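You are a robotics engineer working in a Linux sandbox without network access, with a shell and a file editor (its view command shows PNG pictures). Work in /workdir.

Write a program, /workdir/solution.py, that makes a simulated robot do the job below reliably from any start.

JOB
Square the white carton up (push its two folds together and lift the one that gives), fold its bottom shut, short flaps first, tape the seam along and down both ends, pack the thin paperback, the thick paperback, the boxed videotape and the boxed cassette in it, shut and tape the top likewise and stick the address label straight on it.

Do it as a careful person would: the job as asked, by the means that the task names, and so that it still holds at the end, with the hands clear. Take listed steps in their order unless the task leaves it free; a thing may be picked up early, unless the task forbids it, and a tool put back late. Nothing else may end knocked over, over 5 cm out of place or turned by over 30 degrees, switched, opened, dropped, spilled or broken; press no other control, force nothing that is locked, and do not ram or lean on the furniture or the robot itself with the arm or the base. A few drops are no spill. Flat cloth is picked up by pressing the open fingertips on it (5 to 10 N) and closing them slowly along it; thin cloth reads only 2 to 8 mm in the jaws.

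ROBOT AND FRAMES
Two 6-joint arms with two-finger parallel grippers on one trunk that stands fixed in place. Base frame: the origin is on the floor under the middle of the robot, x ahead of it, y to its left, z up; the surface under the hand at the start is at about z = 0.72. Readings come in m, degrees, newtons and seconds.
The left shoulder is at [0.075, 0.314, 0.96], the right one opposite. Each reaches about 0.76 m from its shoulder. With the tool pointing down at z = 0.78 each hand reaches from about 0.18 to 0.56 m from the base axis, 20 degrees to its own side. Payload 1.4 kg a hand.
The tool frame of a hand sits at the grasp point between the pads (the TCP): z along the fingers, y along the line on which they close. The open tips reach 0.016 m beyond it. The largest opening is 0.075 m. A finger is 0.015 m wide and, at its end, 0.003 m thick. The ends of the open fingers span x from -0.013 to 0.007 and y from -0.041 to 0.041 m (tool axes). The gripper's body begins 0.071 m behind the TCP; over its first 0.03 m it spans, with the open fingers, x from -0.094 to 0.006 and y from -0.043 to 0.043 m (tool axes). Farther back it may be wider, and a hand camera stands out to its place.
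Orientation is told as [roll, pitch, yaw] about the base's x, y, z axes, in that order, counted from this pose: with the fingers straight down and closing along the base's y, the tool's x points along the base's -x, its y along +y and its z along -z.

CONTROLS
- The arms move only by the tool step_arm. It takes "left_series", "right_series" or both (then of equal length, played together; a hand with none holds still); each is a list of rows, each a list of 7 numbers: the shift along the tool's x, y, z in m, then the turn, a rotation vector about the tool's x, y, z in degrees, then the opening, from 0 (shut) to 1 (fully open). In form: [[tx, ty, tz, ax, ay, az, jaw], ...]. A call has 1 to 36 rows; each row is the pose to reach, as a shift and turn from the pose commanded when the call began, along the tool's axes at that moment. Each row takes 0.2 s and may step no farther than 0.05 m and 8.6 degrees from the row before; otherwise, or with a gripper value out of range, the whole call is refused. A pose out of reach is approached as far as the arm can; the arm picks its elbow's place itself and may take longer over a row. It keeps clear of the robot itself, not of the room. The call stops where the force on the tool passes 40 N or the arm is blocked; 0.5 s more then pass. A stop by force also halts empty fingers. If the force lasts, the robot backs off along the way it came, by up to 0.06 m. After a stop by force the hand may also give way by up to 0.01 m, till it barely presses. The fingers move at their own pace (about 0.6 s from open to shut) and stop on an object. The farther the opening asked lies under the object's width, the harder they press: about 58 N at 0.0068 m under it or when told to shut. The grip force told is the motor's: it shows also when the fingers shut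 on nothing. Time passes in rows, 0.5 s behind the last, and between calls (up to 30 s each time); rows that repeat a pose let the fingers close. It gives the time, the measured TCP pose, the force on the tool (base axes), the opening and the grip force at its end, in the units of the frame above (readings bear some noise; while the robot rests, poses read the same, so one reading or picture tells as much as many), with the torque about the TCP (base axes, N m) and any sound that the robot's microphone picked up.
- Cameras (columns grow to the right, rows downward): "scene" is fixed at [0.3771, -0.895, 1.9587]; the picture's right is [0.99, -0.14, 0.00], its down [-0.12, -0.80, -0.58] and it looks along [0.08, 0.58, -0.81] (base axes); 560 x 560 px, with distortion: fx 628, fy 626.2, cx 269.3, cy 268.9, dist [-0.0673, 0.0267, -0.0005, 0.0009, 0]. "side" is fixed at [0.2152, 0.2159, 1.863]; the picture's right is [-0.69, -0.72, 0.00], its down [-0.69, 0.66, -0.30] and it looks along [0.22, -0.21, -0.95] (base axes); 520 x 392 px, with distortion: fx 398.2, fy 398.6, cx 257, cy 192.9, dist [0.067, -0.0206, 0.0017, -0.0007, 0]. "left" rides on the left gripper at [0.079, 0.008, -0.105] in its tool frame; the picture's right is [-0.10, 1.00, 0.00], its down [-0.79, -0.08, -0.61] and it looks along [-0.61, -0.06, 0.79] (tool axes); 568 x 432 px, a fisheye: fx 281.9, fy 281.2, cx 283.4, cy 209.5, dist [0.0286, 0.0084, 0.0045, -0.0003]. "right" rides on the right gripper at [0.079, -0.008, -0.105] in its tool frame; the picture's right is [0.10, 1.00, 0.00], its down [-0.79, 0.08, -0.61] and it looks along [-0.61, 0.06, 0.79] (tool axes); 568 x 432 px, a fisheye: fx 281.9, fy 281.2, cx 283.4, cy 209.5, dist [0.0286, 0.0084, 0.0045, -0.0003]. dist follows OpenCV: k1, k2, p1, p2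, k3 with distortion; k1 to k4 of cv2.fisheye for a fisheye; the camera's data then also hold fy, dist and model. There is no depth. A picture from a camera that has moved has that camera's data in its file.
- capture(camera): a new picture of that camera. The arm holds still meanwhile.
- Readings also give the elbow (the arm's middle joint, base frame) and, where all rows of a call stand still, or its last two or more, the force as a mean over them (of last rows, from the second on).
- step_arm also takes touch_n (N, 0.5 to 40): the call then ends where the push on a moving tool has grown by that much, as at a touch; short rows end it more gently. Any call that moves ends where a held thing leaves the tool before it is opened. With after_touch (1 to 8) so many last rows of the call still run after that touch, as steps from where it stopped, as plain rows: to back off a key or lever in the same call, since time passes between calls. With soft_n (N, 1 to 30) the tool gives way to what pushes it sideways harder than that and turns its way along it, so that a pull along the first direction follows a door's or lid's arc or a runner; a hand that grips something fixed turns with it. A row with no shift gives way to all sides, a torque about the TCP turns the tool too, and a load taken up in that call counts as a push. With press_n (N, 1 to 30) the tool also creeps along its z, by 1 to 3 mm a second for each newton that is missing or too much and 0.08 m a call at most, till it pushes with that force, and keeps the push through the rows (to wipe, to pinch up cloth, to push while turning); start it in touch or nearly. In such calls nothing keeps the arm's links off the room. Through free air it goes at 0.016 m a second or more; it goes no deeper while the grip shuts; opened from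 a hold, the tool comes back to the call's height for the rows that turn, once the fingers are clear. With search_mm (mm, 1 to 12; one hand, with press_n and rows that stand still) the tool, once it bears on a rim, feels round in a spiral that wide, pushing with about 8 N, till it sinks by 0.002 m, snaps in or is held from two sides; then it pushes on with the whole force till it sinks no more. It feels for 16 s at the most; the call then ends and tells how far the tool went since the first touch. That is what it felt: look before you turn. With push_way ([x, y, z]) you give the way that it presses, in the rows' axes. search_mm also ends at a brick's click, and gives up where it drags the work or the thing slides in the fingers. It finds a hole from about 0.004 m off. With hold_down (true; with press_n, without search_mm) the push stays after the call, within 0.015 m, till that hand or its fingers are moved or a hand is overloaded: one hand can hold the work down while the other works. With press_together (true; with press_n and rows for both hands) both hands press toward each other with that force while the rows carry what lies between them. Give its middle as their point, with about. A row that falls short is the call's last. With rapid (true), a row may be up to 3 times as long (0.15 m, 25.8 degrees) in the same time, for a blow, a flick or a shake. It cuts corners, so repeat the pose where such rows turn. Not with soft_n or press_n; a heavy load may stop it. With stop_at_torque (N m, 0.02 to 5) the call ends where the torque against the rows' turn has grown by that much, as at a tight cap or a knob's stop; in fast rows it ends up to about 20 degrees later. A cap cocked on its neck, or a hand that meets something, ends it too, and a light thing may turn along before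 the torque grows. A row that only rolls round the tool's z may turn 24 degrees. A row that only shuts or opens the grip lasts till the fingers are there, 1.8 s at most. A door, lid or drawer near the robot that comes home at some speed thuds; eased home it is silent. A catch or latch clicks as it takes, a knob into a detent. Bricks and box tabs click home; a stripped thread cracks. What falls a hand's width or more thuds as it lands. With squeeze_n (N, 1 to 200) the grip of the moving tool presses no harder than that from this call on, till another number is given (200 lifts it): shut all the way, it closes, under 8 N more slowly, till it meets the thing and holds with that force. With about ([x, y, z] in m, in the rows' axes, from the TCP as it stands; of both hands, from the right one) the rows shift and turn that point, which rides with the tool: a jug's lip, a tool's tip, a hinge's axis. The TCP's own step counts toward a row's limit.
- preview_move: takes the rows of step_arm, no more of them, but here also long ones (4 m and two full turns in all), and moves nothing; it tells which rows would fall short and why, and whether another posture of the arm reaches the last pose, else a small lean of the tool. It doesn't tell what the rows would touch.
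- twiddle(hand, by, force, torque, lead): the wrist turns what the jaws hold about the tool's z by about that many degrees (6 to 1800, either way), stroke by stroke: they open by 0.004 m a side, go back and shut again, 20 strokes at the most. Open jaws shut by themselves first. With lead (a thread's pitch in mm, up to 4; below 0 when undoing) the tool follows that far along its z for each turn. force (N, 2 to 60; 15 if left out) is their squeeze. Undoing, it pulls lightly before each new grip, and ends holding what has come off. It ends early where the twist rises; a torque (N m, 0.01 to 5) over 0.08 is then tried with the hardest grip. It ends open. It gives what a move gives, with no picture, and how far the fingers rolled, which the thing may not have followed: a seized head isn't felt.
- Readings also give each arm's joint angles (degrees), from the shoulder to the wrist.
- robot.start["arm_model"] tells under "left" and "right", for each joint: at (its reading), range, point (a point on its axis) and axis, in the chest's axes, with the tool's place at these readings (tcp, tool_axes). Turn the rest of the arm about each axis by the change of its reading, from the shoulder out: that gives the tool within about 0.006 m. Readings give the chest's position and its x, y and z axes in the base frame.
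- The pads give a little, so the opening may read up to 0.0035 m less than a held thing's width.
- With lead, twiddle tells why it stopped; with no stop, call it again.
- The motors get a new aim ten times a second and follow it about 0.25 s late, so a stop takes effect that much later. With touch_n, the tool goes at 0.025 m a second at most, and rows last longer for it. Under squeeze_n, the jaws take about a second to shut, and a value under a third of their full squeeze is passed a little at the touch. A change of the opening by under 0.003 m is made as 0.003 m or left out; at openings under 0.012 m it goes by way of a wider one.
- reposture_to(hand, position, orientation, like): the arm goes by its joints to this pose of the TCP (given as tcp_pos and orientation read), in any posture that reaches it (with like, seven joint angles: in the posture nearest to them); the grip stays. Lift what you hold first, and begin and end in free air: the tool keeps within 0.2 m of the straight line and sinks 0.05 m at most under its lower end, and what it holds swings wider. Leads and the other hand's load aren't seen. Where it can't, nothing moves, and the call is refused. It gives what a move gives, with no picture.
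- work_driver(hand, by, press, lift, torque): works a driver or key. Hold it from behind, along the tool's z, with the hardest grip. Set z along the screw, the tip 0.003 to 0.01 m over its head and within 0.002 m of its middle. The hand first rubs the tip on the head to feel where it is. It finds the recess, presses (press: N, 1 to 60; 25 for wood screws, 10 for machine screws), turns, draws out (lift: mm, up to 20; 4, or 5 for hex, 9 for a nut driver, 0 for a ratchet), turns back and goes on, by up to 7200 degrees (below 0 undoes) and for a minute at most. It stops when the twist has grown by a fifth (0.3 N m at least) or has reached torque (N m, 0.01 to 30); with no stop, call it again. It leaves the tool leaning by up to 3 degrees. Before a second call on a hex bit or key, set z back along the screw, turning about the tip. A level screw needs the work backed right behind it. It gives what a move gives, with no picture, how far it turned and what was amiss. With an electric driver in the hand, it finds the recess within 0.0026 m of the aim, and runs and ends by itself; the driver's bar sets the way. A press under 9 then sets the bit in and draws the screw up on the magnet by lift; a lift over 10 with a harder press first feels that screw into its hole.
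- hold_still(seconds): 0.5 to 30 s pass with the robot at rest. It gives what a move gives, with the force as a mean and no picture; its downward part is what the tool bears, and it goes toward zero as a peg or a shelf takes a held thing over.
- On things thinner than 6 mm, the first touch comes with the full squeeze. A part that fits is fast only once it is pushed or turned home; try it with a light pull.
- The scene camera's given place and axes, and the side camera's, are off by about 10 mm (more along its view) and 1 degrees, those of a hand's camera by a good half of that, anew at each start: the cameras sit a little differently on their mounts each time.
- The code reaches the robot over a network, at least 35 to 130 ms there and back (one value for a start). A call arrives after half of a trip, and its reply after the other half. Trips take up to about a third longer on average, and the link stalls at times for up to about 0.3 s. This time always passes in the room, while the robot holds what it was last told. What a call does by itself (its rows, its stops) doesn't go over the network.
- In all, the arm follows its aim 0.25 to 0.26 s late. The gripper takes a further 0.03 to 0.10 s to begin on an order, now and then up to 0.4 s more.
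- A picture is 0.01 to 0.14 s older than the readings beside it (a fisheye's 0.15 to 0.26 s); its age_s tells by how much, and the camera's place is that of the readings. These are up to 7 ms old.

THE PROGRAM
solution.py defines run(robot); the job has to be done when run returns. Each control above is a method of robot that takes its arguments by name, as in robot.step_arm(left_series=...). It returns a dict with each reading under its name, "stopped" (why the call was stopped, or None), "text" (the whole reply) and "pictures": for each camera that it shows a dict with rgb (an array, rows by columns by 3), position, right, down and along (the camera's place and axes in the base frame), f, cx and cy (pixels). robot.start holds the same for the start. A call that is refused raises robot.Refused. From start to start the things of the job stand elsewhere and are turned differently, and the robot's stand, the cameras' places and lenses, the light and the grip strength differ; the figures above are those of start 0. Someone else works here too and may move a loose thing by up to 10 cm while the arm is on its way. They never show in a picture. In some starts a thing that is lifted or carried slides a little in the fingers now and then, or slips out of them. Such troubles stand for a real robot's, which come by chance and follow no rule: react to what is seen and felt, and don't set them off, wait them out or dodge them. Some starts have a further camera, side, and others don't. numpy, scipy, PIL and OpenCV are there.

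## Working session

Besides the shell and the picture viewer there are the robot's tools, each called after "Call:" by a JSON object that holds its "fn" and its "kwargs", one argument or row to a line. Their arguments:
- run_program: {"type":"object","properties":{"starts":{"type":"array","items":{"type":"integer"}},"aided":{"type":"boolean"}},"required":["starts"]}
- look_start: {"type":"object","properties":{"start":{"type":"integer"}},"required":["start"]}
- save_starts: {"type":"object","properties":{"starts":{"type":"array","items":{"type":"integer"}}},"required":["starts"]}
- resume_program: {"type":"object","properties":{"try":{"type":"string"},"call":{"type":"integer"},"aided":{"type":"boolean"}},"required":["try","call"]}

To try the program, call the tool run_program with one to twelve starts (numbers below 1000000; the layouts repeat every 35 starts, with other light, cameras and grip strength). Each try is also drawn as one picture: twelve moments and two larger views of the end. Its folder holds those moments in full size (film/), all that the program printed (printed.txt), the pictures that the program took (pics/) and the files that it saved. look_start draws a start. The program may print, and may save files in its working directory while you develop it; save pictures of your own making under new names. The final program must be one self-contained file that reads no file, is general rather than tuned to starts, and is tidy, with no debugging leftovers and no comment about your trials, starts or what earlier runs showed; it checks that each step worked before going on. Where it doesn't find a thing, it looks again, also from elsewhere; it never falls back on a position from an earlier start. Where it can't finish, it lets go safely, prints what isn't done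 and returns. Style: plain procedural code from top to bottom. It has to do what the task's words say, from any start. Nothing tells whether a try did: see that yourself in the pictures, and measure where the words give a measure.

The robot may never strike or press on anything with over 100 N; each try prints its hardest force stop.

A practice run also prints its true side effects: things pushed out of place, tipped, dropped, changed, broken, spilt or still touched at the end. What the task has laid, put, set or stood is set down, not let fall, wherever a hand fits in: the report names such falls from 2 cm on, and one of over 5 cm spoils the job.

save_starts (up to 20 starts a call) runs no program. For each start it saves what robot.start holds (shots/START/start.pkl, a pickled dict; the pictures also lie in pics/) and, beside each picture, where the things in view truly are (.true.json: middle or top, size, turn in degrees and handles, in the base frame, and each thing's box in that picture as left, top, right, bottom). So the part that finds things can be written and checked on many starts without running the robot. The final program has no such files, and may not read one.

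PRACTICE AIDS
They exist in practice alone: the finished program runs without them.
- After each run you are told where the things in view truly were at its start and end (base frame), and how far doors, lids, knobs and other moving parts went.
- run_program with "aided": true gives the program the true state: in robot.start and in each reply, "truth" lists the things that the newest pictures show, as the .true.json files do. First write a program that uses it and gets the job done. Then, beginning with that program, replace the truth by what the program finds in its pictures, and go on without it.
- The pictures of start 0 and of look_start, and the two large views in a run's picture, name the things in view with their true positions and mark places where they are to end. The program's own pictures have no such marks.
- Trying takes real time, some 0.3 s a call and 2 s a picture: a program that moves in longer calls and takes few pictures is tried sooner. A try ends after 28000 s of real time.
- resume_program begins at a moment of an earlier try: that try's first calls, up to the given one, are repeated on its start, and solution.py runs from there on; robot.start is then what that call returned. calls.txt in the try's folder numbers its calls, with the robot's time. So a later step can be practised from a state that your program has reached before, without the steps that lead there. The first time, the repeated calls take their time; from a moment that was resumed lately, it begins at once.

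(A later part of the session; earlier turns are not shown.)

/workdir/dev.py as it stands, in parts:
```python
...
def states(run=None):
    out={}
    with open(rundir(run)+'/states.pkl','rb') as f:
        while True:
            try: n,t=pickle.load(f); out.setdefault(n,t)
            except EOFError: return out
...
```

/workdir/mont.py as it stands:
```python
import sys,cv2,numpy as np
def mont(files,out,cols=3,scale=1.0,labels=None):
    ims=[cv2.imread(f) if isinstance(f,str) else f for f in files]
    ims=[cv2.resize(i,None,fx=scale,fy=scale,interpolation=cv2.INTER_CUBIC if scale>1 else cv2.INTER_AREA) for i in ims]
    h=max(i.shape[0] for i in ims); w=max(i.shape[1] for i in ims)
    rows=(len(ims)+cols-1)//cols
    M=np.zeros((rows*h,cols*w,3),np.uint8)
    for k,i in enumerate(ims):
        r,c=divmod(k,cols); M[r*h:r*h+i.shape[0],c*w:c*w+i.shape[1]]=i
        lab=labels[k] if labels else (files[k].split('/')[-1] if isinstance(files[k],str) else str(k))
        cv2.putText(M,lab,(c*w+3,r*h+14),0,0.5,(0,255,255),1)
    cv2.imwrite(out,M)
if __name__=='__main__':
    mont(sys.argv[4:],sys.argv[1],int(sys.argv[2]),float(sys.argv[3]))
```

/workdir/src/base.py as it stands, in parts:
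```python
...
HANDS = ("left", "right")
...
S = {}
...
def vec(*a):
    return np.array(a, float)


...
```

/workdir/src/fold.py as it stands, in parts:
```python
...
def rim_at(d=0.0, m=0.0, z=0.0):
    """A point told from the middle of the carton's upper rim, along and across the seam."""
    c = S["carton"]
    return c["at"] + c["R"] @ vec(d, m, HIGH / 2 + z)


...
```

Call:
{"fn": "run_program", "kwargs": {
  "starts": [0,2,3,4,5,6],
  "aided": true
}}

```text
start 0: the program ran to its end; ended at 1070 s after 709 calls; force stops 0; side effects: none; picture: runs/087_start0/film.png
truly, at the start (base frame, m): white carton middle [0.461, 0.038, 0.722], turned -67.0 degrees; thin paperback middle [0.429, 0.401, 0.782], turned -59.0 degrees; white carton inside top [0.409, 0.016, 0.798], turned -67.0 degrees; thick paperback middle [0.457, 0.353, 0.783], turned -59.0 degrees; boxed videotape middle [0.488, 0.302, 0.78], turned -59.0 degrees; boxed cassette middle [0.515, 0.257, 0.763], turned -59.0 degrees; address label middle [0.405, -0.487, 0.803], turned -84.0 degrees; white carton front bottom flap middle [0.368, -0.002, 0.722], turned to 0.0 degrees (shut 90.0, open 0.0); white carton left bottom flap middle [0.358, 0.032, 0.728], turned to 0.0 degrees (shut 90.0, open 0.0); white carton back bottom flap middle [0.428, -0.14, 0.731], turned to 0.0 degrees (shut 90.0, open 0.0); white carton right bottom flap middle [0.445, -0.17, 0.724], turned to -0.0 degrees (shut 90.0, open 0.0); white carton left wall middle [0.447, 0.071, 0.728], turned to 2.0 degrees (shut 90.0, open 0.0); white carton back wall middle [0.521, -0.099, 0.731], turned to 178.0 degrees (shut 90.0, open 0.0); white carton right wall middle [0.535, -0.132, 0.724], turned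 to 2.0 degrees (shut 90.0, open 0.0); blue tape gun middle [0.454, -0.339, 0.757], turned 8.0 degrees; order rack middle [0.472, 0.329, 0.735], turned -59.0 degrees
truly, at the end (base frame, m): white carton middle [0.513, 0.067, 0.785], turned -97.0 degrees; thin paperback middle [0.481, 0.054, 0.781], turned -102.0 degrees; thick paperback middle [0.455, 0.056, 0.782], turned -101.0 degrees; address label middle [0.424, 0.09, 0.845], turned 0.0 degrees; white carton back top flap middle [0.366, 0.085, 0.886], turned to 7.3 degrees (shut 90.0, open 0.0); white carton left top flap middle [0.447, 0.15, 0.846], turned to 87.4 degrees (shut 90.0, open 0.0); white carton back wall middle [0.361, 0.086, 0.785], turned to 90.7 degrees (shut 90.0, open 0.0); white carton front top flap middle [0.484, 0.071, 0.873], turned to 49.6 degrees (shut 90.0, open 0.0); white carton left wall middle [0.451, 0.187, 0.785], turned to 89.3 degrees (shut 90.0, open 0.0); white carton right top flap middle [0.427, 0.003, 0.847], turned to 86.4 degrees (shut 90.0, open 0.0); white carton right wall middle [0.423, -0.034, 0.785], turned to 89.3 degrees (shut 90.0, open 0.0); white carton left bottom flap middle [0.447, 0.149, 0.725], turned to 89.7 degrees (shut 90.0, open 0.0); blue tape gun middle [0.452, -0.344, 0.757], turned 7.0 degrees; order rack middle [0.472, 0.33, 0.735], turned -59.0 degrees; taping board middle [0.463, -0.413, 0.724], turned -84.0 degrees; label feeder middle [0.431, -0.484, 0.765], turned -84.0 degrees
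truly, parts that move: white carton front bottom flap turns from 90 (shut) to 0 (open) degrees: 0 at the start, 0 to 90.3 on the way, 90 at the end; white carton left bottom flap turns from 90 (shut) to 0 (open) degrees: 0 at the start, 0 to 114.5 on the way, 89.7 at the end; white carton back bottom flap turns from 90 (shut) to 0 (open) degrees: 0 at the start, -17 to 90.3 on the way, 90 at the end; white carton right bottom flap turns from 90 (shut) to 0 (open) degrees: -0 at the start, -0 to 123.1 on the way, 89.7 at the end; white carton left wall turns from 90 (shut) to 0 (open) degrees: 2 at the start, 2 to 135.1 on the way, 89.3 at the end; white carton back wall turns from 90 (shut) to 0 (open) degrees: 178 at the start, 45 to 178 on the way, 90.7 at the end; white carton right wall turns from 90 (shut) to 0 (open) degrees: 2 at the start, 2 to 135.1 on the way, 89.3 at the end; white carton left top flap turns from 90 (shut) to 0 (open) degrees: 0 at the start, 0 to 94.1 on the way, 87.4 at the end

start 2: the program crashed; ended at 349 s after 205 calls; force stops 0; side effects: none; picture: runs/087_start2/film.png
truly, at the start (base frame, m): white carton middle [0.394, 0.095, 0.722], turned -90.0 degrees; thin paperback middle [0.353, 0.474, 0.782], turned -88.0 degrees; white carton inside top [0.337, 0.095, 0.798], turned -90.0 degrees; thick paperback middle [0.356, 0.418, 0.783], turned -88.0 degrees; boxed videotape middle [0.358, 0.359, 0.78], turned -88.0 degrees; boxed cassette middle [0.361, 0.306, 0.763], turned -88.0 degrees; address label middle [0.345, -0.398, 0.803], turned -90.0 degrees; blue tape gun middle [0.409, -0.256, 0.757], turned 2.0 degrees; label feeder middle [0.371, -0.398, 0.765], turned -90.0 degrees; taping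 board middle [0.41, -0.33, 0.724], turned -90.0 degrees; white carton right wall middle [0.394, -0.09, 0.724], turned to 2.0 degrees (shut 90.0, open 0.0); white carton right top flap middle [0.492, -0.09, 0.724], turned to -0.0 degrees (shut 90.0, open 0.0); white carton right bottom flap middle [0.297, -0.09, 0.724], turned to -0.0 degrees (shut 90.0, open 0.0); white carton back wall middle [0.394, -0.055, 0.731], turned to 178.0 degrees (shut 90.0, open 0.0); order rack middle [0.357, 0.39, 0.735], turned -88.0 degrees; white carton back top flap middle [0.496, -0.055, 0.731], turned to 0.0 degrees (shut 90.0, open 0.0)
truly, at the end (base frame, m): white carton middle [0.543, 0.057, 0.875], turned -52.0 degrees; thin paperback middle [0.353, 0.474, 0.782], turned -88.0 degrees; thick paperback middle [0.356, 0.418, 0.783], turned -88.0 degrees; boxed videotape middle [0.358, 0.359, 0.78], turned -88.0 degrees; boxed cassette middle [0.361, 0.306, 0.763], turned -88.0 degrees; address label middle [0.345, -0.398, 0.803], turned -90.0 degrees; white carton left top flap middle [0.397, 0.085, 0.798], turned to 0.1 degrees (shut 90.0, open 0.0); white carton left wall middle [0.474, 0.145, 0.798], turned to 89.7 degrees (shut 90.0, open 0.0); blue tape gun middle [0.408, -0.257, 0.757], turned 2.0 degrees; white carton front top flap middle [0.463, -0.005, 0.874], turned to 1.4 degrees (shut 90.0, open 0.0); label feeder middle [0.371, -0.398, 0.765], turned -90.0 degrees; taping board middle [0.41, -0.33, 0.724], turned -90.0 degrees; white carton left bottom flap middle [0.546, 0.154, 0.799], turned to 85.2 degrees (shut 90.0, open 0.0); white carton right top flap middle [0.536, -0.091, 0.799], turned to 0.1 degrees (shut 90.0, open 0.0); order rack middle [0.357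, 0.39, 0.735], turned -88.0 degrees; white carton front bottom flap middle [0.619, 0.117, 0.857], turned to 28.7 degrees (shut 90.0, open 0.0)
truly, parts that move: white carton right wall turns from 90 (shut) to 0 (open) degrees: 2 at the start, 2 to 135 on the way, 89.7 at the end; white carton right top flap turns from 90 (shut) to 0 (open) degrees: -0 at the start, -0 to 0.1 on the way, 0.1 at the end; white carton right bottom flap turns from 90 (shut) to 0 (open) degrees: -0 at the start, -0 to 120.4 on the way, 87.5 at the end; white carton back wall turns from 90 (shut) to 0 (open) degrees: 178 at the start, 45 to 178 on the way, 90.3 at the end; white carton back top flap turns from 90 (shut) to 0 (open) degrees: 0 at the start, -0.2 to 1.7 on the way, 1.3 at the end; white carton back bottom flap turns from 90 (shut) to 0 (open) degrees: 0 at the start, -24.5 to 70.7 on the way, 38.9 at the end; white carton front bottom flap turns from 90 (shut) to 0 (open) degrees: 0 at the start, -1.4 to 52.2 on the way, 28.7 at the end; white carton left bottom flap turns from 90 (shut) to 0 (open) degrees: 0 at the start, 0 to 107.4 on the way, 85.2 at the end
Traceback (most recent call last):
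  File "solution.py", line 2179, in run
    stage()
    ~~~~~^^
  File "solution.py", line 1389, in hold_shut
    bring(WORK, 0.03, 5); check("creased 1")
    ~~~~~^^^^^^^^^^^^^^^
  File "solution.py", line 1664, in bring
    locate()
    ~~~~~~^^
  File "solution.py", line 1177, in locate
    raise Trouble("the carton is not found")
<run_path>.Trouble: the carton is not found

start 3: the program ran to its end; ended at 1039 s after 677 calls; force stops 0; side effects: none; picture: runs/087_start3/film.png
truly, at the start (base frame, m): white carton middle [0.452, -0.087, 0.722], turned -86.0 degrees; thin paperback middle [0.428, 0.308, 0.782], turned -31.0 degrees; white carton inside top [0.395, -0.092, 0.798], turned -86.0 degrees; thick paperback middle [0.476, 0.28, 0.783], turned -31.0 degrees; boxed videotape middle [0.527, 0.249, 0.78], turned -31.0 degrees; boxed cassette middle [0.573, 0.223, 0.763], turned -31.0 degrees; address label middle [0.419, -0.56, 0.803], turned -85.0 degrees; white carton left bottom flap middle [0.352, -0.06, 0.728], turned to 0.0 degrees (shut 90.0, open 0.0); white carton front bottom flap middle [0.351, -0.095, 0.722], turned to 0.0 degrees (shut 90.0, open 0.0); white carton back bottom flap middle [0.362, -0.245, 0.731], turned to 0.0 degrees (shut 90.0, open 0.0); white carton left wall middle [0.449, -0.052, 0.728], turned to 2.0 degrees (shut 90.0, open 0.0); white carton back wall middle [0.463, -0.237, 0.731], turned to 178.0 degrees (shut 90.0, open 0.0); white carton left top flap middle [0.546, -0.045, 0.728], turned to 0.0 degrees (shut 90.0, open 0.0); white carton front top flap middle [0.553, -0.08, 0.722], turned to 0.0 degrees (shut 90.0, open 0.0); white carton back top flap middle [0.564, -0.229,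 0.731], turned to 0.0 degrees (shut 90.0, open 0.0); order rack middle [0.5, 0.265, 0.735], turned -31.0 degrees
truly, at the end (base frame, m): white carton middle [0.505, -0.034, 0.785], turned -88.0 degrees; thin paperback middle [0.487, -0.045, 0.781], turned -104.0 degrees; thick paperback middle [0.46, -0.042, 0.782], turned -138.0 degrees; boxed videotape middle [0.432, -0.037, 0.78], turned -178.0 degrees; address label middle [0.392, -0.031, 0.85], turned 2.0 degrees; white carton back top flap middle [0.359, -0.04, 0.885], turned to 11.9 degrees (shut 90.0, open 0.0); white carton right top flap middle [0.43, -0.111, 0.847], turned to 86.3 degrees (shut 90.0, open 0.0); white carton right wall middle [0.431, -0.149, 0.785], turned to 89.8 degrees (shut 90.0, open 0.0); white carton left top flap middle [0.425, 0.037, 0.846], turned to 86.6 degrees (shut 90.0, open 0.0); white carton front top flap middle [0.478, -0.035, 0.875], turned to 44.8 degrees (shut 90.0, open 0.0); white carton back wall middle [0.351, -0.04, 0.785], turned to 90.2 degrees (shut 90.0, open 0.0); white carton left wall middle [0.424, 0.075, 0.785], turned to 89.8 degrees (shut 90.0, open 0.0); order rack middle [0.507, 0.262, 0.735], turned -30.0 degrees; blue tape gun middle [0.464, -0.413, 0.757], turned 7.0 degrees; taping board middle [0.478, -0.487, 0.724], turned -85.0 degrees; label feeder middle [0.445, -0.558, 0.765], turned -85.0 degrees
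truly, parts that move: white carton left bottom flap turns from 90 (shut) to 0 (open) degrees: 0 at the start, 0 to 107.6 on the way, 89.7 at the end; white carton front bottom flap turns from 90 (shut) to 0 (open) degrees: 0 at the start, -3 to 90.3 on the way, 90.1 at the end; white carton back bottom flap turns from 90 (shut) to 0 (open) degrees: 0 at the start, -8.5 to 90.3 on the way, 90 at the end; white carton left wall turns from 90 (shut) to 0 (open) degrees: 2 at the start, 2 to 135.1 on the way, 89.8 at the end; white carton back wall turns from 90 (shut) to 0 (open) degrees: 178 at the start, 45 to 178 on the way, 90.2 at the end; white carton left top flap turns from 90 (shut) to 0 (open) degrees: 0 at the start, 0 to 94 on the way, 86.6 at the end; white carton front top flap turns from 90 (shut) to 0 (open) degrees: 0 at the start, -16 to 90.3 on the way, 44.8 at the end; white carton back top flap turns from 90 (shut) to 0 (open) degrees: 0 at the start, -1.7 to 52.2 on the way, 11.9 at the end

start 4: the program ran to its end; ended at 1048 s after 686 calls; force stops 1, the hardest at 40 N; side effects: none; picture: runs/087_start4/film.png
truly, at the start (base frame, m): white carton middle [0.453, 0.102, 0.722], turned -101.0 degrees; thin paperback middle [0.474, 0.432, 0.782], turned -22.0 degrees; white carton inside top [0.397, 0.113, 0.798], turned -101.0 degrees; thick paperback middle [0.526, 0.411, 0.783], turned -22.0 degrees; boxed videotape middle [0.581, 0.388, 0.78], turned -22.0 degrees; boxed cassette middle [0.63, 0.368, 0.763], turned -22.0 degrees; address label middle [0.398, -0.471, 0.803], turned -92.0 degrees; white carton back bottom flap middle [0.324, -0.025, 0.731], turned to 0.0 degrees (shut 90.0, open 0.0);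 white carton right bottom flap middle [0.321, -0.061, 0.724], turned to -0.0 degrees (shut 90.0, open 0.0); white carton back wall middle [0.423, -0.045, 0.731], turned to 178.0 degrees (shut 90.0, open 0.0); white carton front bottom flap middle [0.353, 0.122, 0.722], turned to 0.0 degrees (shut 90.0, open 0.0); white carton right wall middle [0.416, -0.08, 0.724], turned to 2.0 degrees (shut 90.0, open 0.0); white carton left bottom flap middle [0.364, 0.155, 0.728], turned to 0.0 degrees (shut 90.0, open 0.0); white carton left wall middle [0.46, 0.136, 0.728], turned to 2.0 degrees (shut 90.0, open 0.0); white carton back top flap middle [0.523, -0.065, 0.731], turned to 0.0 degrees (shut 90.0, open 0.0); white carton right top flap middle [0.512, -0.099, 0.724], turned to -0.0 degrees (shut 90.0, open 0.0)
truly, at the end (base frame, m): white carton middle [0.476, -0.042, 0.785], turned -122.0 degrees; thick paperback middle [0.436, -0.035, 0.782], turned -147.0 degrees; boxed videotape middle [0.412, -0.019, 0.78], turned -149.0 degrees; address label middle [0.391, 0.026, 0.848], turned -25.0 degrees; white carton back top flap middle [0.345, 0.038, 0.886], turned to -0.3 degrees (shut 90.0, open 0.0); white carton right top flap middle [0.372, -0.065, 0.846], turned to 86.6 degrees (shut 90.0, open 0.0); white carton right wall middle [0.352, -0.097, 0.785], turned to 89.6 degrees (shut 90.0, open 0.0); white carton left top flap middle [0.449, 0.061, 0.846], turned to 87.2 degrees (shut 90.0, open 0.0); white carton front top flap middle [0.451, -0.026, 0.873], turned to 49.7 degrees (shut 90.0, open 0.0); white carton back wall middle [0.345, 0.038, 0.785], turned to 90.4 degrees (shut 90.0, open 0.0); white carton left wall middle [0.469, 0.094, 0.785], turned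 to 89.6 degrees (shut 90.0, open 0.0); blue tape gun middle [0.463, -0.335, 0.757], turned -2.0 degrees; label feeder middle [0.425, -0.472, 0.765], turned -92.0 degrees; taping board middle [0.466, -0.405, 0.724], turned -92.0 degrees; order rack middle [0.55, 0.401, 0.735], turned -22.0 degrees
truly, parts that move: white carton back bottom flap turns from 90 (shut) to 0 (open) degrees: 0 at the start, -14.2 to 90.3 on the way, 89.9 at the end; white carton right bottom flap turns from 90 (shut) to 0 (open) degrees: -0 at the start, -0.8 to 122 on the way, 89.7 at the end; white carton back wall turns from 90 (shut) to 0 (open) degrees: 178 at the start, 45 to 178 on the way, 90.4 at the end; white carton front bottom flap turns from 90 (shut) to 0 (open) degrees: 0 at the start, 0 to 90.3 on the way, 90.1 at the end; white carton right wall turns from 90 (shut) to 0 (open) degrees: 2 at the start, 2 to 135.1 on the way, 89.6 at the end; white carton left bottom flap turns from 90 (shut) to 0 (open) degrees: 0 at the start, 0 to 109.3 on the way, 89.7 at the end; white carton left wall turns from 90 (shut) to 0 (open) degrees: 2 at the start, 2 to 135.1 on the way, 89.6 at the end; white carton back top flap turns from 90 (shut) to 0 (open) degrees: 0 at the start, -1.3 to 50.8 on the way, -0.3 at the end

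start 5: the program crashed; ended at 205 s after 130 calls; force stops 0; side effects: none; picture: runs/087_start5/film.png
truly, at the start (base frame, m): thin paperback middle [0.488, 0.433, 0.782], turned -137.0 degrees; white carton inside top [0.372, 0.08, 0.798], turned -99.0 degrees; thick paperback middle [0.447, 0.395, 0.783], turned -137.0 degrees; boxed videotape middle [0.404, 0.354, 0.78], turned -137.0 degrees; boxed cassette middle [0.365, 0.318, 0.763], turned -137.0 degrees; address label middle [0.346, -0.41, 0.803], turned -90.0 degrees; white carton back bottom flap middle [0.306, -0.061, 0.731], turned to 0.0 degrees (shut 90.0, open 0.0); white carton back wall middle [0.406, -0.077, 0.731], turned to 178.0 degrees (shut 90.0, open 0.0); white carton front bottom flap middle [0.328, 0.087, 0.722], turned to 0.0 degrees (shut 90.0, open 0.0); white carton left bottom flap middle [0.337, 0.121, 0.728], turned to 0.0 degrees (shut 90.0, open 0.0); white carton left wall middle [0.434, 0.106, 0.728], turned to 2.0 degrees (shut 90.0, open 0.0); order rack middle [0.427, 0.375, 0.735], turned -137.0 degrees; white carton back top flap middle [0.506, -0.092, 0.731], turned to 0.0 degrees (shut 90.0, open 0.0); white carton right top flap middle [0.497, -0.126, 0.724], turned to -0.0 degrees (shut 90.0, open 0.0); blue tape gun middle [0.408, -0.268, 0.757], turned 2.0 degrees; white carton front top flap middle [0.529, 0.056, 0.722], turned to 0.0 degrees (shut 90.0, open 0.0)
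truly, at the end (base frame, m): white carton middle [0.415, 0.097, 0.722], turned -112.0 degrees; thin paperback middle [0.488, 0.433, 0.782], turned -137.0 degrees; white carton inside top [0.362, 0.119, 0.798], turned -112.0 degrees; thick paperback middle [0.447, 0.395, 0.783], turned -137.0 degrees; boxed videotape middle [0.404, 0.354, 0.78], turned -137.0 degrees; boxed cassette middle [0.365, 0.318, 0.763], turned -137.0 degrees; address label middle [0.346, -0.41, 0.803], turned -90.0 degrees; white carton left bottom flap middle [0.338, 0.167, 0.728], turned to 0.0 degrees (shut 90.0, open 0.0); blue tape gun middle [0.408, -0.268, 0.757], turned 2.0 degrees; white carton front bottom flap middle [0.321, 0.136, 0.722], turned to 0.1 degrees (shut 90.0, open 0.0); white carton right wall middle [0.344, -0.074, 0.724], turned to 2.0 degrees (shut 90.0, open 0.0); white carton left wall middle [0.428, 0.129, 0.728], turned to 2.0 degrees (shut 90.0, open 0.0); white carton back wall middle [0.358, -0.042, 0.731], turned to 178.0 degrees (shut 90.0, open 0.0); white carton right top flap middle [0.434, -0.111, 0.724], turned to -0.0 degrees (shut 90.0, open 0.0); label feeder middle [0.372, -0.41, 0.765], turned -90.0 degrees; white carton right bottom flap middle [0.254, -0.037, 0.724], turned to 0.0 degrees (shut 90.0, open 0.0)
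truly, parts that move: white carton back bottom flap turns from 90 (shut) to 0 (open) degrees: 0 at the start, 0 to 0 on the way, 0 at the end; white carton back wall turns from 90 (shut) to 0 (open) degrees: 178 at the start, 178 to 178 on the way, 178 at the end; white carton front bottom flap turns from 90 (shut) to 0 (open) degrees: 0 at the start, 0 to 0.1 on the way, 0.1 at the end; white carton left bottom flap turns from 90 (shut) to 0 (open) degrees: 0 at the start, 0 to 0 on the way, 0 at the end; white carton left wall turns from 90 (shut) to 0 (open) degrees: 2 at the start, 2 to 2 on the way, 2 at the end; white carton back top flap turns from 90 (shut) to 0 (open) degrees: 0 at the start, 0 to 0 on the way, 0 at the end; white carton right top flap turns from 90 (shut) to 0 (open) degrees: -0 at the start, -0 to -0 on the way, -0 at the end; white carton front top flap turns from 90 (shut) to 0 (open) degrees: 0 at the start, 0 to 0.1 on the way, 0.1 at the end
Traceback (most recent call last):
  File "solution.py", line 2179, in run
    stage()
    ~~~~~^^
  File "solution.py", line 1135, in square_up
    raise Trouble("the carton is not squared up")
<run_path>.Trouble: the carton is not squared up

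start 6: the program crashed; ended at 430 s after 265 calls; force stops 22, the hardest at 70 N; side effects: none; picture: runs/087_start6/film.png
truly, at the start (base frame, m): white carton middle [0.381, 0.2, 0.722], turned 13.0 degrees; thin paperback middle [0.46, 0.446, 0.782], turned 126.0 degrees; white carton inside top [0.393, 0.145, 0.798], turned 13.0 degrees; thick paperback middle [0.427, 0.491, 0.783], turned 126.0 degrees; boxed videotape middle [0.392, 0.539, 0.78], turned 126.0 degrees; boxed cassette middle [0.36, 0.582, 0.763], turned 126.0 degrees; address label middle [0.381, -0.376, 0.803], turned -79.0 degrees; label feeder middle [0.407, -0.371, 0.765], turned -79.0 degrees; blue tape gun middle [0.415, -0.224, 0.757], turned 13.0 degrees; taping board middle [0.431, -0.296, 0.724], turned -79.0 degrees; order rack middle [0.411, 0.513, 0.735], turned 126.0 degrees; orange t-shirt middle [0.741, -0.402, 0.752], its own corners (two of the hem, then the upper outer ends) [[0.745, -0.481, 0.721], [0.737, -0.409, 0.721], [0.839, -0.353, 0.721], [0.664, -0.457, 0.721]], the middle of its top edge [0.763, -0.318, 0.725], 20% lying open; white carton left top flap middle [0.326, 0.288, 0.728], turned to 0.0 degrees (shut 90.0, open 0.0); white carton front top flap middle [0.359, 0.299, 0.722], turned to 0.0 degrees (shut 90.0, open 0.0); white carton left bottom flap middle [0.368, 0.098, 0.728], turned to 0.0 degrees (shut 90.0, open 0.0); white carton front bottom flap middle [0.403, 0.101, 0.722], turned to 0.0 degrees (shut 90.0, open 0.0)
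truly, at the end (base frame, m): white carton middle [0.381, -0.067, 0.859], turned -41.0 degrees; thin paperback middle [0.461, 0.446, 0.782], turned 115.0 degrees; white carton inside top [0.433, -0.008, 0.914], turned -41.0 degrees; thick paperback middle [0.428, 0.491, 0.783], turned 120.0 degrees; boxed videotape middle [0.392, 0.539, 0.78], turned 126.0 degrees; boxed cassette middle [0.361, 0.582, 0.763], turned 135.0 degrees; address label middle [0.38, -0.38, 0.803], turned -77.0 degrees; white carton left bottom flap middle [0.378, 0.04, 0.919], turned to 85.1 degrees (shut 90.0, open 0.0); white carton back bottom flap middle [0.469, 0.032, 0.948], turned to 39.2 degrees (shut 90.0, open 0.0); white carton left wall middle [0.348, 0.064, 0.857], turned to 89.3 degrees (shut 90.0, open 0.0); white carton front bottom flap middle [0.394, -0.052, 0.956], turned to 26.9 degrees (shut 90.0, open 0.0); white carton back wall middle [0.483, 0.048, 0.855], turned to 90.7 degrees (shut 90.0, open 0.0); label feeder middle [0.405, -0.374, 0.765], turned -77.0 degrees; blue tape gun middle [0.41, -0.255, 0.757], turned 24.0 degrees; taping board middle [0.431, -0.298, 0.724], turned -78.0 degrees; white carton right bottom flap middle [0.489, -0.056, 0.918], turned to 86.6 degrees (shut 90.0, open 0.0)
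truly, parts that move: white carton left top flap turns from 90 (shut) to 0 (open) degrees: 0 at the start, -6 to 0.3 on the way, -6 at the end; white carton front top flap turns from 90 (shut) to 0 (open) degrees: 0 at the start, 0 to 1.7 on the way, 1 at the end; white carton left bottom flap turns from 90 (shut) to 0 (open) degrees: 0 at the start, -0.3 to 108.2 on the way, 85.1 at the end; white carton front bottom flap turns from 90 (shut) to 0 (open) degrees: 0 at the start, -3.2 to 50.5 on the way, 26.9 at the end; white carton left wall turns from 90 (shut) to 0 (open) degrees: 2 at the start, 2 to 135 on the way, 89.3 at the end; white carton back wall turns from 90 (shut) to 0 (open) degrees: 178 at the start, 45 to 178 on the way, 90.7 at the end; white carton back top flap turns from 90 (shut) to 0 (open) degrees: 0 at the start, -24.3 to 1.6 on the way, -24 at the end; white carton back bottom flap turns from 90 (shut) to 0 (open) degrees: 0 at the start, -16.3 to 70.1 on the way, 39.2 at the end
Traceback (most recent call last):
  File "solution.py", line 2179, in run
    stage()
    ~~~~~^^
  File "solution.py", line 1512, in fetch_gun
    shift_gun(S["parking"])
    ~~~~~~~~~^^^^^^^^^^^^^^
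  File "solution.py", line 1500, in shift_gun
    take_gun(PLAIN_GRIP)
    ~~~~~~~~^^^^^^^^^^^^
  File "solution.py", line 1488, in take_gun
    raise Trouble("the tape gun is not gripped")
<run_path>.Trouble: the tape gun is not gripped
```

```bash
cd /workdir && for s in 0 3; do sed -n '/mark boxed cassette/,/mark top held/p' runs/087_start$s/log.txt | sed -E 's/\. +/ /g; s/\.\]/]/g; s/  +/ /g; s/\[ /[/g; s/ tilt 90//' | cut -c1-150; done; sed -n '/mark stood/,$p' runs/087_start2/log.txt | sed -E 's/\. +/ /g; s/\.\]/]/g; s/  +/ /g; s/\[ /[/g; s/ tilt 90//' | cut -c1-150 | grep -v " tip "
```

```text
#### mark boxed cassette call 470 t 697.0
 flap 0 0.0026
#### mark near top flap call 485 t 716.4
 [creased 0] t=719.7 n=491 at [458 -37 785] az 137.7 sh 90 fl [25 2 1 4] seen 0.80 | err [-0 -1 -1] 0.6 | b-1 f1 l24 l89 r-1
 flap 2 0.0029
 [creased 2] t=734.4 n=502 at [466 -43 786] az 135.6 sh 91 fl [25 2 24 5] seen 0.66 | err [-0 -0 -0] -0.5 | b-1 f1 l24 l89 r24
 [bear] t=741.2 n=506 at [465 -43 786] az 135.6 sh 91 fl [100 -3 24 2] seen 0.75 | err [0 0 -0] 0.5 | b-1 f1 l94 l89 r24
 l tip [61 -1 -1] err [-35 -3 61] rerr [-2 15 -0] F [-1 -0 14] w 0.0
 [pressed] t=748.1 n=509 at [465 -43 785] az 135.0 sh 91 fl [100 -3 110 1] seen 0.79 | err [-0 0 -0] -1.0 | b-1 f1 l94 l89 r94
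 r tip [-52 5 -7] err [-8 -15 26] rerr [-4 2 -1] F [6 8 26] w 0.0444
 [slid] t=750.7 n=512 at [465 -42 785] az 135.0 sh 91 fl [100 -4 110 2] seen 0.74 | err [0 -0 -0] -1.1 | b-1 f1 l94 l89 r90
 r tip [-22 9 -2] err [-18 -9 4] rerr [-2 3 -0] F [-2 -3 1] w 0.0749
 [plugged] t=755.9 n=518 at [465 -43 786] az 134.9 sh 91 fl [100 1 110 2] seen 0.85 | err [-0 -0 -0] -1.1 | b-1 f1 l94 l89 r90
 r tip [-6 16 -5] err [-27 -12 11] rerr [-3 6 -1] F [-6 -0 11] w 0.0744
 flap 3 0.0024
#### mark three top flaps call 526 t 787.2
 [creased 3] t=793.5 n=532 at [468 -44 785] az 134.3 sh 91 fl [88 0 88 38] seen 0.80 | err [-1 -0 -1] -0.7 | b-1 f38 l87 l89 r85
 flap 1 0.0026
#### mark last top flap call 542 t 824.0
 carry [0.443 -0.034 134.326 36.987 38.933 -0.236 32.309 33.455 -0.434] 0.0187
 [squeezed] t=843.5 n=553 at [473 -54 784] az 127.4 sh 91 fl [88 32 88 37] seen 0.84 | err [-1 1 -2] -0.6 | b25 f37 l86 l89 r85
 l tip [118 -0 -72] err [26 -4 -22] rerr [-1 -7 1] F [9 0 -1] w 0.0
 r tip [-115 1 -65] err [-25 -3 -1] rerr [-2 6 -1] F [-4 1 1] w 0.0
 [carried] t=860.1 n=561 at [452 -38 784] az 134.8 sh 90 fl [88 28 88 38] seen 0.81 | err [-1 0 -1] -0.2 | b25 f37 l86 l89 r85
 [creased 1] t=860.1 n=561 at [452 -38 784] az 134.8 sh 90 fl [88 28 88 38] seen 0.81 | err [-1 0 -1] -0.2 | b25 f37 l86 l89 r85
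 [held] t=869.1 n=570 at [451 -39 784] az 136.5 sh 90 fl [90 86 90 86] seen 0.75 | err [-0 0 -1] 0.5 | b24 f90 l90 l89 r90
 l tip [49 -7 3] err [-58 -7 59] rerr [-3 18 -1] F [-0 -1 17] w 0.0444
#### mark top held call 570 t 869.1
#### mark boxed cassette call 436 t 664.2
 flap 0 0.0027
#### mark near top flap call 451 t 683.6
 [creased 0] t=687.0 n=457 at [451 -35 786] az 135.7 sh 90 fl [24 0 1 -2] seen 0.78 | err [-1 -1 0] -0.8 | b-0 f-2 l24 l90 r-1
 flap 2 0.0027
 [creased 2] t=701.0 n=468 at [456 -38 787] az 134.8 sh 91 fl [24 -4 23 -2] seen 0.74 | err [0 -0 1] -0.7 | b-0 f-2 l24 l90 r24
 [bear] t=707.9 n=472 at [456 -39 787] az 135.5 sh 91 fl [100 2 27 -0] seen 0.84 | err [1 0 1] 0.0 | b-0 f-2 l94 l90 r24
 l tip [68 -1 7] err [-29 -1 69] rerr [-1 13 -0] F [-1 0 12] w 0.0
 [pressed] t=714.6 n=475 at [457 -40 787] az 135.6 sh 92 fl [100 1 110 -0] seen 0.89 | err [1 0 1] 0.1 | b-0 f-2 l94 l90 r94
 r tip [-42 5 -9] err [-0 -16 23] rerr [-4 0 1] F [7 8 26] w 0.0444
 [slid] t=717.4 n=478 at [455 -38 787] az 135.4 sh 90 fl [100 1 110 -1] seen 0.95 | err [1 0 1] -0.1 | b-0 f-2 l94 l90 r90
 r tip [-17 10 -3] err [-11 -7 3] rerr [-2 2 0] F [-3 -7 2] w 0.075
 [plugged] t=722.6 n=484 at [455 -38 787] az 135.4 sh 90 fl [100 1 110 -1] seen 0.90 | err [0 0 1] -0.2 | b-0 f-2 l94 l90 r91
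 r tip [-4 17 -6] err [-17 -8 8] rerr [-2 4 -0] F [-5 -0 7] w 0.0746
 flap 3 0.0026
#### mark three top flaps call 492 t 753.8
 [creased 3] t=760.2 n=498 at [458 -37 786] az 134.2 sh 90 fl [88 1 88 38] seen 0.66 | err [-0 0 -0] -0.4 | b-0 f36 l86 l90 r85
 flap 1 0.0026
#### mark last top flap call 508 t 790.9
 carry [0.44 -0.034 133.932 38.275 44.181 0.084 29.94 40.656 -0.829] 0.0186
 [squeezed] t=810.8 n=519 at [453 -55 786] az 127.5 sh 90 fl [88 33 88 38] seen 0.75 | err [-0 1 -0] -1.0 | b28 f35 l86 l90 r85
 l tip [114 2 -51] err [22 -4 0] rerr [-1 -6 1] F [11 2 1] w 0.0
 r tip [-114 2 -74] err [-25 -4 -8] rerr [-1 7 -1] F [-4 5 -2] w 0.0
 [carried] t=825.1 n=527 at [444 -37 785] az 134.0 sh 89 fl [88 27 88 38] seen 0.71 | err [-0 0 -1] -1.5 | b28 f35 l85 l90 r85
 [creased 1] t=825.1 n=527 at [444 -37 785] az 134.0 sh 89 fl [88 27 88 38] seen 0.71 | err [-0 0 -1] -1.5 | b28 f35 l85 l90 r85
 [held] t=834.1 n=536 at [443 -39 785] az 136.5 sh 89 fl [90 85 90 90] seen 0.80 | err [-1 0 -1] -0.0 | b28 f90 l90 l90 r90
 l tip [56 -9 14] err [-52 -5 70] rerr [-1 16 -0] F [1 0 17] w 0.044
#### mark top held call 536 t 834.1
#### mark stood call 90 t 153.7
 flap 0 0.0026
#### mark near bottom flap call 105 t 172.0
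 [creased 0] t=176.0 n=111 at [457 -25 857] az 136.7 sh 88 fl [20 5 3 1] seen 0.69 | err [-1 -4 -1] -0.5 | b-4 f0 l23 l89 r0
 flap 2 0.0029
 [creased 2] t=191.0 n=122 at [460 -27 858] az 138.2 sh 86 fl [19 2 23 -2] seen 0.79 | err [-1 -4 -4] -1.0 tilt 89 | b-4 f0 l23 l86 r24
 [bear] t=197.3 n=126 at [455 -28 857] az 138.2 sh 88 fl [105 1 20 -5] seen 0.75 | err [-0 -1 -3] 1.0 | b-4 f-1 l107 l87 r24
 [pressed] t=204.2 n=129 at [455 -32 857] az 134.4 sh 91 fl [101 -1 110 -3] seen 0.70 | err [-1 -5 -1] 0.2 | b-4 f-1 l107 l90 r120
 [slid] t=206.8 n=132 at [452 -33 857] az 133.1 sh 92 fl [104 -0 110 -3] seen 0.69 | err [1 -4 -2] -0.0 | b-4 f-1 l107 l92 r94
 [plugged] t=211.8 n=138 at [451 -29 857] az 133.4 sh 91 fl [109 0 110 -3] seen 0.75 | err [1 -5 -1] -0.8 | b-4 f-1 l104 l92 r97
 flap 3 0.0026
#### mark three bottom flaps call 146 t 244.3
 carry [0.44 -0.025 133.987 33.89 46.254 1.608 27.175 40.648 0.3 ] 0.0179
 [squeezed] t=263.9 n=157 at [477 -12 856] az 135.3 sh 91 fl [90 -1 88 45] seen 0.70 | err [1 -1 -2] -0.8 | b39 f-1 l86 l90 r85
 [carried] t=277.3 n=165 at [443 -23 856] az 134.6 sh 90 fl [90 0 88 45] seen 0.63 | err [-2 -4 -1] -0.6 | b38 f-1 l86 l90 r85
 [creased 3] t=277.3 n=165 at [443 -23 856] az 134.6 sh 90 fl [90 0 88 45] seen 0.63 | err [-2 -4 -1] -0.6 | b38 f-1 l86 l90 r85
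 flap 1 0.0026
 ~~ call 175 ['heard: thud']
#### mark last bottom flap call 175 t 308.1
 locate again 0.1607
 locate again 0.1869
 locate again 0.2168
```

```bash
cd /workdir && cat > /tmp/a.py <<'E'
exec(open('dev.py').read())
for run,lo,hi in (('087_start3',484,493),('087_start3',502,509),('087_start2',169,176)):
    st=states(run); print(run)
    for n in range(lo,hi):
        if n in st:
            S.update(st[n]); c=S['carton']; m=S['left']; R=c['R']
            y=m['R'][:,1]@R; ya=m['aim'][1][:,1]@R
            print(n,S['last']['time'],'tip',np.round(1000*(m['p']-rim_at())@R),'e',np.round(1000*(m['p']-m['aim'][0])@R),'ang',round(math.degrees(math.atan2(abs(y[2]),abs(y[1])))),round(math.degrees(math.atan2(abs(ya[2]),abs(ya[1])))),'F',np.round(m['force']@R),'w',m['width'],'q',np.round(m['q']), (S['last']['stopped'] or '')[:30])
E
python3 /tmp/a.py | sed -E 's/\. +/ /g; s/\.\]/]/g; s/  +/ /g; s/\[ /[/g'
```

```text
087_start3
484 722.6 tip [166 -3 82] e [-6 -3 21] ang 1 0 F [-2 1 0] w 0.0 q [35 -15 146 -8 81 -3] 
485 725.2 tip [98 -78 74] e [2 -0 14] ang 2 1 F [4 1 1] w 0.0381 q [22 7 141 -35 67 -6] 
486 726.6 tip [98 -79 74] e [2 -1 14] ang 2 1 F [5 1 2] w 0.0026 q [22 7 141 -35 67 -6] 
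487 729.2 tip [97 -25 53] e [1 2 16] ang 50 54 F [5 3 7] w 0.0026 q [48 18 151 -66 109 -46] 
488 731.3 tip [97 -25 53] e [1 3 17] ang 51 54 F [4 1 4] w 0.0026 q [48 18 151 -66 110 -47] 
489 733.7 tip [97 -25 53] e [1 2 17] ang 51 54 F [3 2 5] w 0.0026 q [48 18 151 -66 110 -47] 
490 735.3 tip [92 -10 39] e [-3 7 23] ang 68 75 F [1 -1 2] w 0.0027 q [54 30 149 -78 118 -63] 
491 750.9 tip [93 -11 38] e [-3 6 22] ang 69 75 F [-1 0 0] w 0.0027 q [54 30 149 -78 118 -64] 
492 753.8 tip [170 -34 60] e [-0 0 16] ang 43 44 F [-2 1 -2] w 0.0296 q [45 -0 166 -60 105 -40] 
087_start3
502 764.6 tip [166 77 79] e [2 1 19] ang 2 1 F [0 -1 4] w 0.0376 q [51 -16 152 -18 93 5] 
503 766.7 tip [97 76 79] e [2 -1 19] ang 2 1 F [5 1 1] w 0.0376 q [50 0 139 -22 93 5] 
504 768.1 tip [97 76 79] e [2 -0 19] ang 2 1 F [3 -1 -0] w 0.0026 q [50 0 139 -22 93 5] 
505 770.8 tip [97 22 48] e [2 -6 12] ang 52 54 F [4 0 4] w 0.0027 q [24 21 141 -51 48 41] 
506 772.4 tip [83 1 67] e [-12 -16 51] ang 63 76 F [9 -5 23] w 0.0077 q [19 39 139 -90 40 64] 
507 787.9 tip [83 1 68] e [-12 -16 52] ang 64 76 F [6 -4 20] w 0.0078 q [19 39 139 -91 40 66] 
508 790.9 tip [167 32 61] e [-2 -3 17] ang 45 44 F [-3 -1 -2] w 0.0298 q [22 1 157 -43 49 33] 
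087_start2
169 281.6 tip [162 74 74] e [-2 -2 14] ang 1 0 F [-3 -0 1] w 0.0381 q [51 -25 140 4 93 4] 
170 283.7 tip [90 73 74] e [-6 -3 14] ang 2 0 F [1 1 0] w 0.0381 q [50 -7 128 -2 93 5] 
171 285.3 tip [89 73 74] e [-6 -3 14] ang 1 0 F [2 -0 -1] w 0.0026 q [50 -7 129 -3 93 4] 
172 287.9 tip [88 20 50] e [-7 -7 13] ang 52 54 F [-1 -1 4] w 0.0026 q [23 5 137 -30 49 41] 
173 289.5 tip [81 5 61] e [-14 -12 45] ang 65 76 F [2 -3 15] w 0.0031 q [19 21 141 -74 40 65] 
174 305.1 tip [82 4 61] e [-14 -13 45] ang 65 76 F [4 -3 15] w 0.0026 q [18 22 141 -75 39 66] 
175 308.1 tip [161 31 60] e [-8 -3 16] ang 45 44 F [-2 -0 1] w 0.0297 q [21 -16 149 -18 50 32] 
```

```bash
cd /workdir && cat > /tmp/a.py <<'E'
exec(open('dev.py').read())
for run,ns in (('087_start3',(484,485,487,490,502,503,505,506)),('085_start1',(445,447,450,457,458,460,461,462,466,467))):
    st=states(run); print(run, st[ns[0]]['left']['range'].tolist() if run[2]=='7' else '')
    for n in ns:
        if n in st:
            S.update(st[n]); c=S['carton']; m=S['left']; R=c['R']
            print(n,'tip',np.round(1000*(m['p']-rim_at())@R),'e',np.round(1000*(m['p']-m['aim'][0])@R),'read',np.round(m['read']),'lag',np.round(m['lag'],1),'wrist',(m['p']+m['R']@vec(-0.044,0,-0.166)).round(3))
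E
python3 /tmp/a.py | sed -E 's/\. +/ /g; s/\.\]/]/g; s/  +/ /g; s/\[ /[/g'; python3 - <<'E'
import pickle
st={}
with open('/workdir/runs/087_start3/states.pkl','rb') as f:
    while True:
        try: n,t=pickle.load(f); st.setdefault(n,t)
        except EOFError: break
print(st[503]['last']['text'][:900])
E
```

```text
087_start3 [[-148.0, 173.0], [-88.0, 118.0], [2.0, 175.0], [-88.0, 88.0], [2.0, 178.0], [-118.0, 118.0]]
484 tip [166 -3 82] e [-6 -3 21] read [36 -14 146 -12 82 -1] lag [0.8 1.5 1.8 -2.4 0.8 -1.2] wrist [0.259 0.165 1.057]
485 tip [98 -78 74] e [2 -0 14] read [22 7 140 -39 68 -4] lag [0.6 2.2 0.6 -3.2 1 -0.6] wrist [0.344 0.189 1.021]
487 tip [97 -25 53] e [1 2 16] read [49 19 150 -70 110 -45] lag [0.2 4.8 -0.1 -5.8 0.9 -3.3] wrist [0.25 0.093 0.964]
490 tip [92 -10 39] e [-3 7 23] read [54 31 148 -82 118 -63] lag [-0.1 4.7 -0.6 -2.4 1.3 -6.6] wrist [0.234 0.068 0.931]
502 tip [166 77 79] e [2 1 19] read [52 -16 152 -22 94 6] lag [0.6 3.4 1.8 -6.5 1.5 -0.2] wrist [0.204 0.125 1.044]
503 tip [97 76 79] e [2 -1 19] read [51 1 139 -26 93 6] lag [0.4 2.7 1.1 -4.4 0.8 -0.9] wrist [0.251 0.076 1.043]
505 tip [97 22 48] e [2 -6 12] read [24 21 141 -55 48 43] lag [0.5 2.9 -0 -3.6 -0.5 2 ] wrist [0.352 0.174 0.966]
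506 tip [83 1 67] e [-12 -16 51] read [20 39 138 -93 40 66] lag [0.6 3.8 -0.5 9.5 -2.6 5.7] wrist [0.376 0.193 0.93 ]
085_start1 
445 tip [101 -72 56] e [5 2 -4] read [18 20 128 -30 59 -17] lag [0.4 0.1 -0.6 0 1 0 ] wrist [0.392 0.19 1.004]
447 tip [98 -28 36] e [2 -0 -1] read [37 28 144 -67 93 -55] lag [0.3 0.4 -0.3 -0.5 0.5 -1.8] wrist [0.297 0.112 0.943]
450 tip [97 -17 17] e [1 0 0] read [42 42 143 -85 101 -74] lag [0.2 0.1 -0.2 0.6 0.3 -2.3] wrist [0.277 0.094 0.897]
457 tip [173 -33 38] e [3 -0 -7] read [29 14 158 -63 84 -48] lag [-0.2 -0.2 0.1 -1.6 -0.9 -0.7] wrist [0.266 0.179 0.961]
458 tip [96 77 61] e [0 0 1] read [41 9 135 -24 80 -6] lag [0 0.1 -0.4 1.1 0.2 0.1] wrist [0.289 0.089 1.023]
460 tip [95 25 37] e [0 -3 0] read [19 31 126 -38 38 33] lag [0.1 0.3 -0.3 0.7 -0.6 1.4] wrist [0.402 0.176 0.952]
461 tip [86 0 50] e [-9 -17 34] read [15 46 122 -74 28 58] lag [0.7 1.7 0.2 10.6 -0.8 6.4] wrist [0.432 0.196 0.92 ]
462 tip [86 0 50] e [-9 -17 34] read [15 46 122 -74 28 58] lag [0.7 1.7 0.2 10.6 -0.8 6.4] wrist [0.432 0.196 0.92 ]
466 tip [96 12 15] e [-1 -5 -1] read [17 42 144 -84 40 66] lag [0.4 -0.3 -0.1 1.5 -0.5 2.6] wrist [0.339 0.208 0.894]
467 tip [96 12 15] e [-1 -5 -1] read [17 42 144 -84 40 66] lag [0.4 -0.3 -0.1 1.5 -0.5 2.6] wrist [0.339 0.208 0.894]
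time: 766.7
left_tcp_pos: [0.3375, -0.0302, 0.9396]
left_orientation: [-10.7, -65.8, -35.2]
left_wrist_force: [-4.1, 3.2, 1.3]
left_wrist_torque: [0.09, 0.0, -0.01]
left_width: 0.0376
left_grasp_force: 0.1
left_joint angles: [50.7, 1.0, 0.0, 138.6, -25.8, 93.4, 6.3]
left_elbow: [0.0761, 0.2809, 1.2241]
right_tcp_pos: [0.3099, -0.2029, 0.9992]
right_orientation: [-1.9, -30.1, 40.9]
right_wrist_force: [0.3, 1.2, 0.4]
right_wrist_torque: [-0.05, 0.05, -0.05]
right_width: 0.0
right_grasp_force: 21.3
right_joint angles: [18.7, -18.4, 0.0, 117.7, 51.8, 80.9, -19.3]
right_elbow: [0.0, -0.3199, 1.211]
left joints allow a turn about the tool's z of: [120.0, -110.0]
chest position: [-0.0001, 0.0001, 0.96]
chest axes: [[1.0, 0.0, 0.0], [0.0, 1.0, 0.0], [0.0, 0.0, 1.0]]
```

```bash
cd /workdir && cat > /tmp/a.py <<'E'
exec(open('dev.py').read())
for run in ('087_start3','087_start5','087_start6'):
    st=states(run); k=0; seen=set()
    for n in sorted(st):
        s=st[n]['last']['stopped']
        if s:
            key=re.sub(r'[\d.]+','',s)
            if key not in seen: print(run,n,s[:330]); seen.add(key)
            if k<2: print('   lag',[ (m,np.round(st[m]['left']['lag'],1)) for m in (n-1,n,n+1) if m in st]); k+=1
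E
python3 /tmp/a.py | sed -E 's/\. +/ /g; s/\.\]/]/g; s/  +/ /g; s/\[ /[/g; s/array//g'
```

```text
087_start3 54 stopped in row 10 (right hand): the force on the tool changed by as much as was asked; the commanded pose now lies on the row's line, as far along as the tool got
 lag [(53, ([0.1, 1.1, -0.1, -1.4, 1.1, -0.3])), (54, ([0.2, 1.3, -0.1, -1.5, 1.4, -0.3])), (55, ([0.6, 0.8, -0.3, -1.7, -1.2, 1.2]))]
087_start5 53 out of reach
 lag [(52, ([-0.1, -0 , -0.1, 0.6, -0.6, 0.3])), (53, ([0., 0., 0., 0., 0., 0])), (54, ([0 , 0 , 0 , 0.1, 0 , 0 ]))]
 lag [(53, ([0., 0., 0., 0., 0., 0])), (54, ([0 , 0 , 0 , 0.1, 0 , 0 ])), (55, ([0 , -0.1, 0 , 0.1, 0 , 0 ]))]
087_start6 71 stopped in row 12 (right hand): the force on the tool changed by as much as was asked; the commanded pose now lies on the row's line, as far along as the tool got
 lag [(70, ([0 , 0.8, 0.1, -1.7, 1.3, -0.2])), (71, ([0 , 0.9, 0.2, -2 , 1.5, -0.2])), (72, ([0.2, 0.4, 0.4, -1.9, -1.5, 1.2]))]
087_start6 228 stopped in row 6 (right hand): the force on the tool passed its limit at 49 N (the readings are from after the stop); the commanded pose is now the measured one
 lag [(227, ([0.7, 3 , 2.9, 8.1, 0.9, 0.1])), (228, ([0., 0., 0., 0., 0., 0])), (229, ([0., 0., 0., 0., 0., 0]))]
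```

```bash
cd /workdir && cat > /tmp/a.py <<'E'
exec(open('dev.py').read())
for run,lo,hi in (('087_start3',47,72),('087_start5',46,58)):
    st=states(run); t=0
    for n in range(lo,hi):
        if n in st and st[n]['last']['time']!=t:
            S.update(st[n]); t=S['last']['time']; print(n,t,*[f"{h[0]} e{np.round(1000*(S[h]['p']-S[h]['aim'][0]))} F{np.round(S[h]['force'])}" for h in HANDS],(S['last']['stopped'] or '')[:20])
print(st[53]['last']['text'][-600:])
E
python3 /tmp/a.py | sed -E 's/\. +/ /g; s/\.\]/]/g; s/  +/ /g; s/\[ /[/g; s/array//g'
```

```text
47 88.2 l e[3 3 -0] F[-10 4 1] r e[2 -0 -1] F[1 -0 -2] 
48 90.8 l e[4 2 1] F[-7 3 2] r e[-5 -1 -1] F[0 0 2] 
53 93.3 l e[-2 -2 13] F[-5 4 14] r e[0 -1 1] F[0 -1 2] 
54 96.0 l e[-2 -2 15] F[-2 2 4] r e[0 0 0] F[-3 -0 4] stopped in row 10 (r
55 97.7 l e[-1 12 5] F[9 1 -3] r e[1 -1 0] F[-1 -2 3] 
56 98.7 l e[12 30 -0] F[2 12 -2] r e[0 -20 -7] F[-2 -11 9] 
57 101.7 l e[10 36 -2] F[1 11 -1] r e[8 -24 -10] F[-1 -9 1] 
58 104.0 l e[1 13 9] F[-2 6 2] r e[1 -5 -4] F[-0 -2 -3] 
59 105.4 l e[-3 -2 20] F[-4 2 1] r e[9 5 6] F[2 -1 6] 
60 107.7 l e[10 -4 17] F[8 -4 2] r e[9 5 6] F[2 -1 6] 
61 110.5 l e[7 -1 17] F[7 -4 2] r e[1 -1 14] F[-8 -9 30] 
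62 121.1 l e[6 -1 17] F[4 -2 0] r e[2 0 14] F[-6 -7 30] 
63 124.1 l e[6 -1 17] F[3 -2 0] r e[7 0 3] F[3 -1 7] 
64 125.2 l e[6 -1 17] F[4 -2 -0] r e[4 -1 -4] F[-0 -1 -3] 
65 129.1 l e[1 2 16] F[2 -1 2] r e[-1 0 -4] F[0 -0 -2] 
66 132.1 l e[2 2 16] F[1 -0 1] r e[3 0 0] F[3 1 2] 
71 133.4 l e[2 2 16] F[1 0 1] r e[2 0 -1] F[3 0 2] 
46 81.7 l e[4 -0 3] F[3 -1 2] r e[5 -1 2] F[1 2 2] 
47 86.6 l e[1 1 -2] F[-7 0 1] r e[2 -2 -0] F[1 1 0] 
48 89.9 l e[1 1 -2] F[-3 0 0] r e[-7 -2 -0] F[0 -0 3] 
53 91.5 l e[0 0 0] F[-2 0 2] r e[0 0 0] F[-0 -1 4] out of reach
54 93.1 l e[0 -0 -0] F[-2 0 2] r e[0 0 0] F[-1 -0 4] out of reach
55 94.5 l e[0 -0 -1] F[-1 -0 2] r e[0 0 0] F[-1 1 2] out of reach
56 96.0 l e[0 -0 -1] F[-2 0 2] r e[0 0 0] F[-0 0 2] out of reach
57 97.6 l e[-1 1 -4] F[7 0 -3] r e[-0 -0 -1] F[-1 0 2] 
8.0]
right_wrist_force: [-0.2, -0.6, 3.7]
right_wrist_torque: [-0.03, 0.05, 0.04]
right_width: 0.015
right_grasp_force: 0.1
right_joint angles: [18.0, 8.1, 0.0, 154.1, -10.4, 81.2, 45.0]
right_elbow: [0.1142, -0.282, 1.2209]
right hand out of reach, approached as far as the arm can: row 1 (row 1: the arm would meet the robot's body; short by 0.009 m and 0.0 degrees)
left joints allow a turn about the tool's z of: [100.0, -140.0]
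right joints allow a turn about the tool's z of: [70.0, 0.0]
chest position: [-0.0001, -0.0001, 0.9601]
chest axes: [[1.0, 0.0, 0.0], [0.0, 1.0, 0.0], [0.0, 0.0, 1.0]]
```

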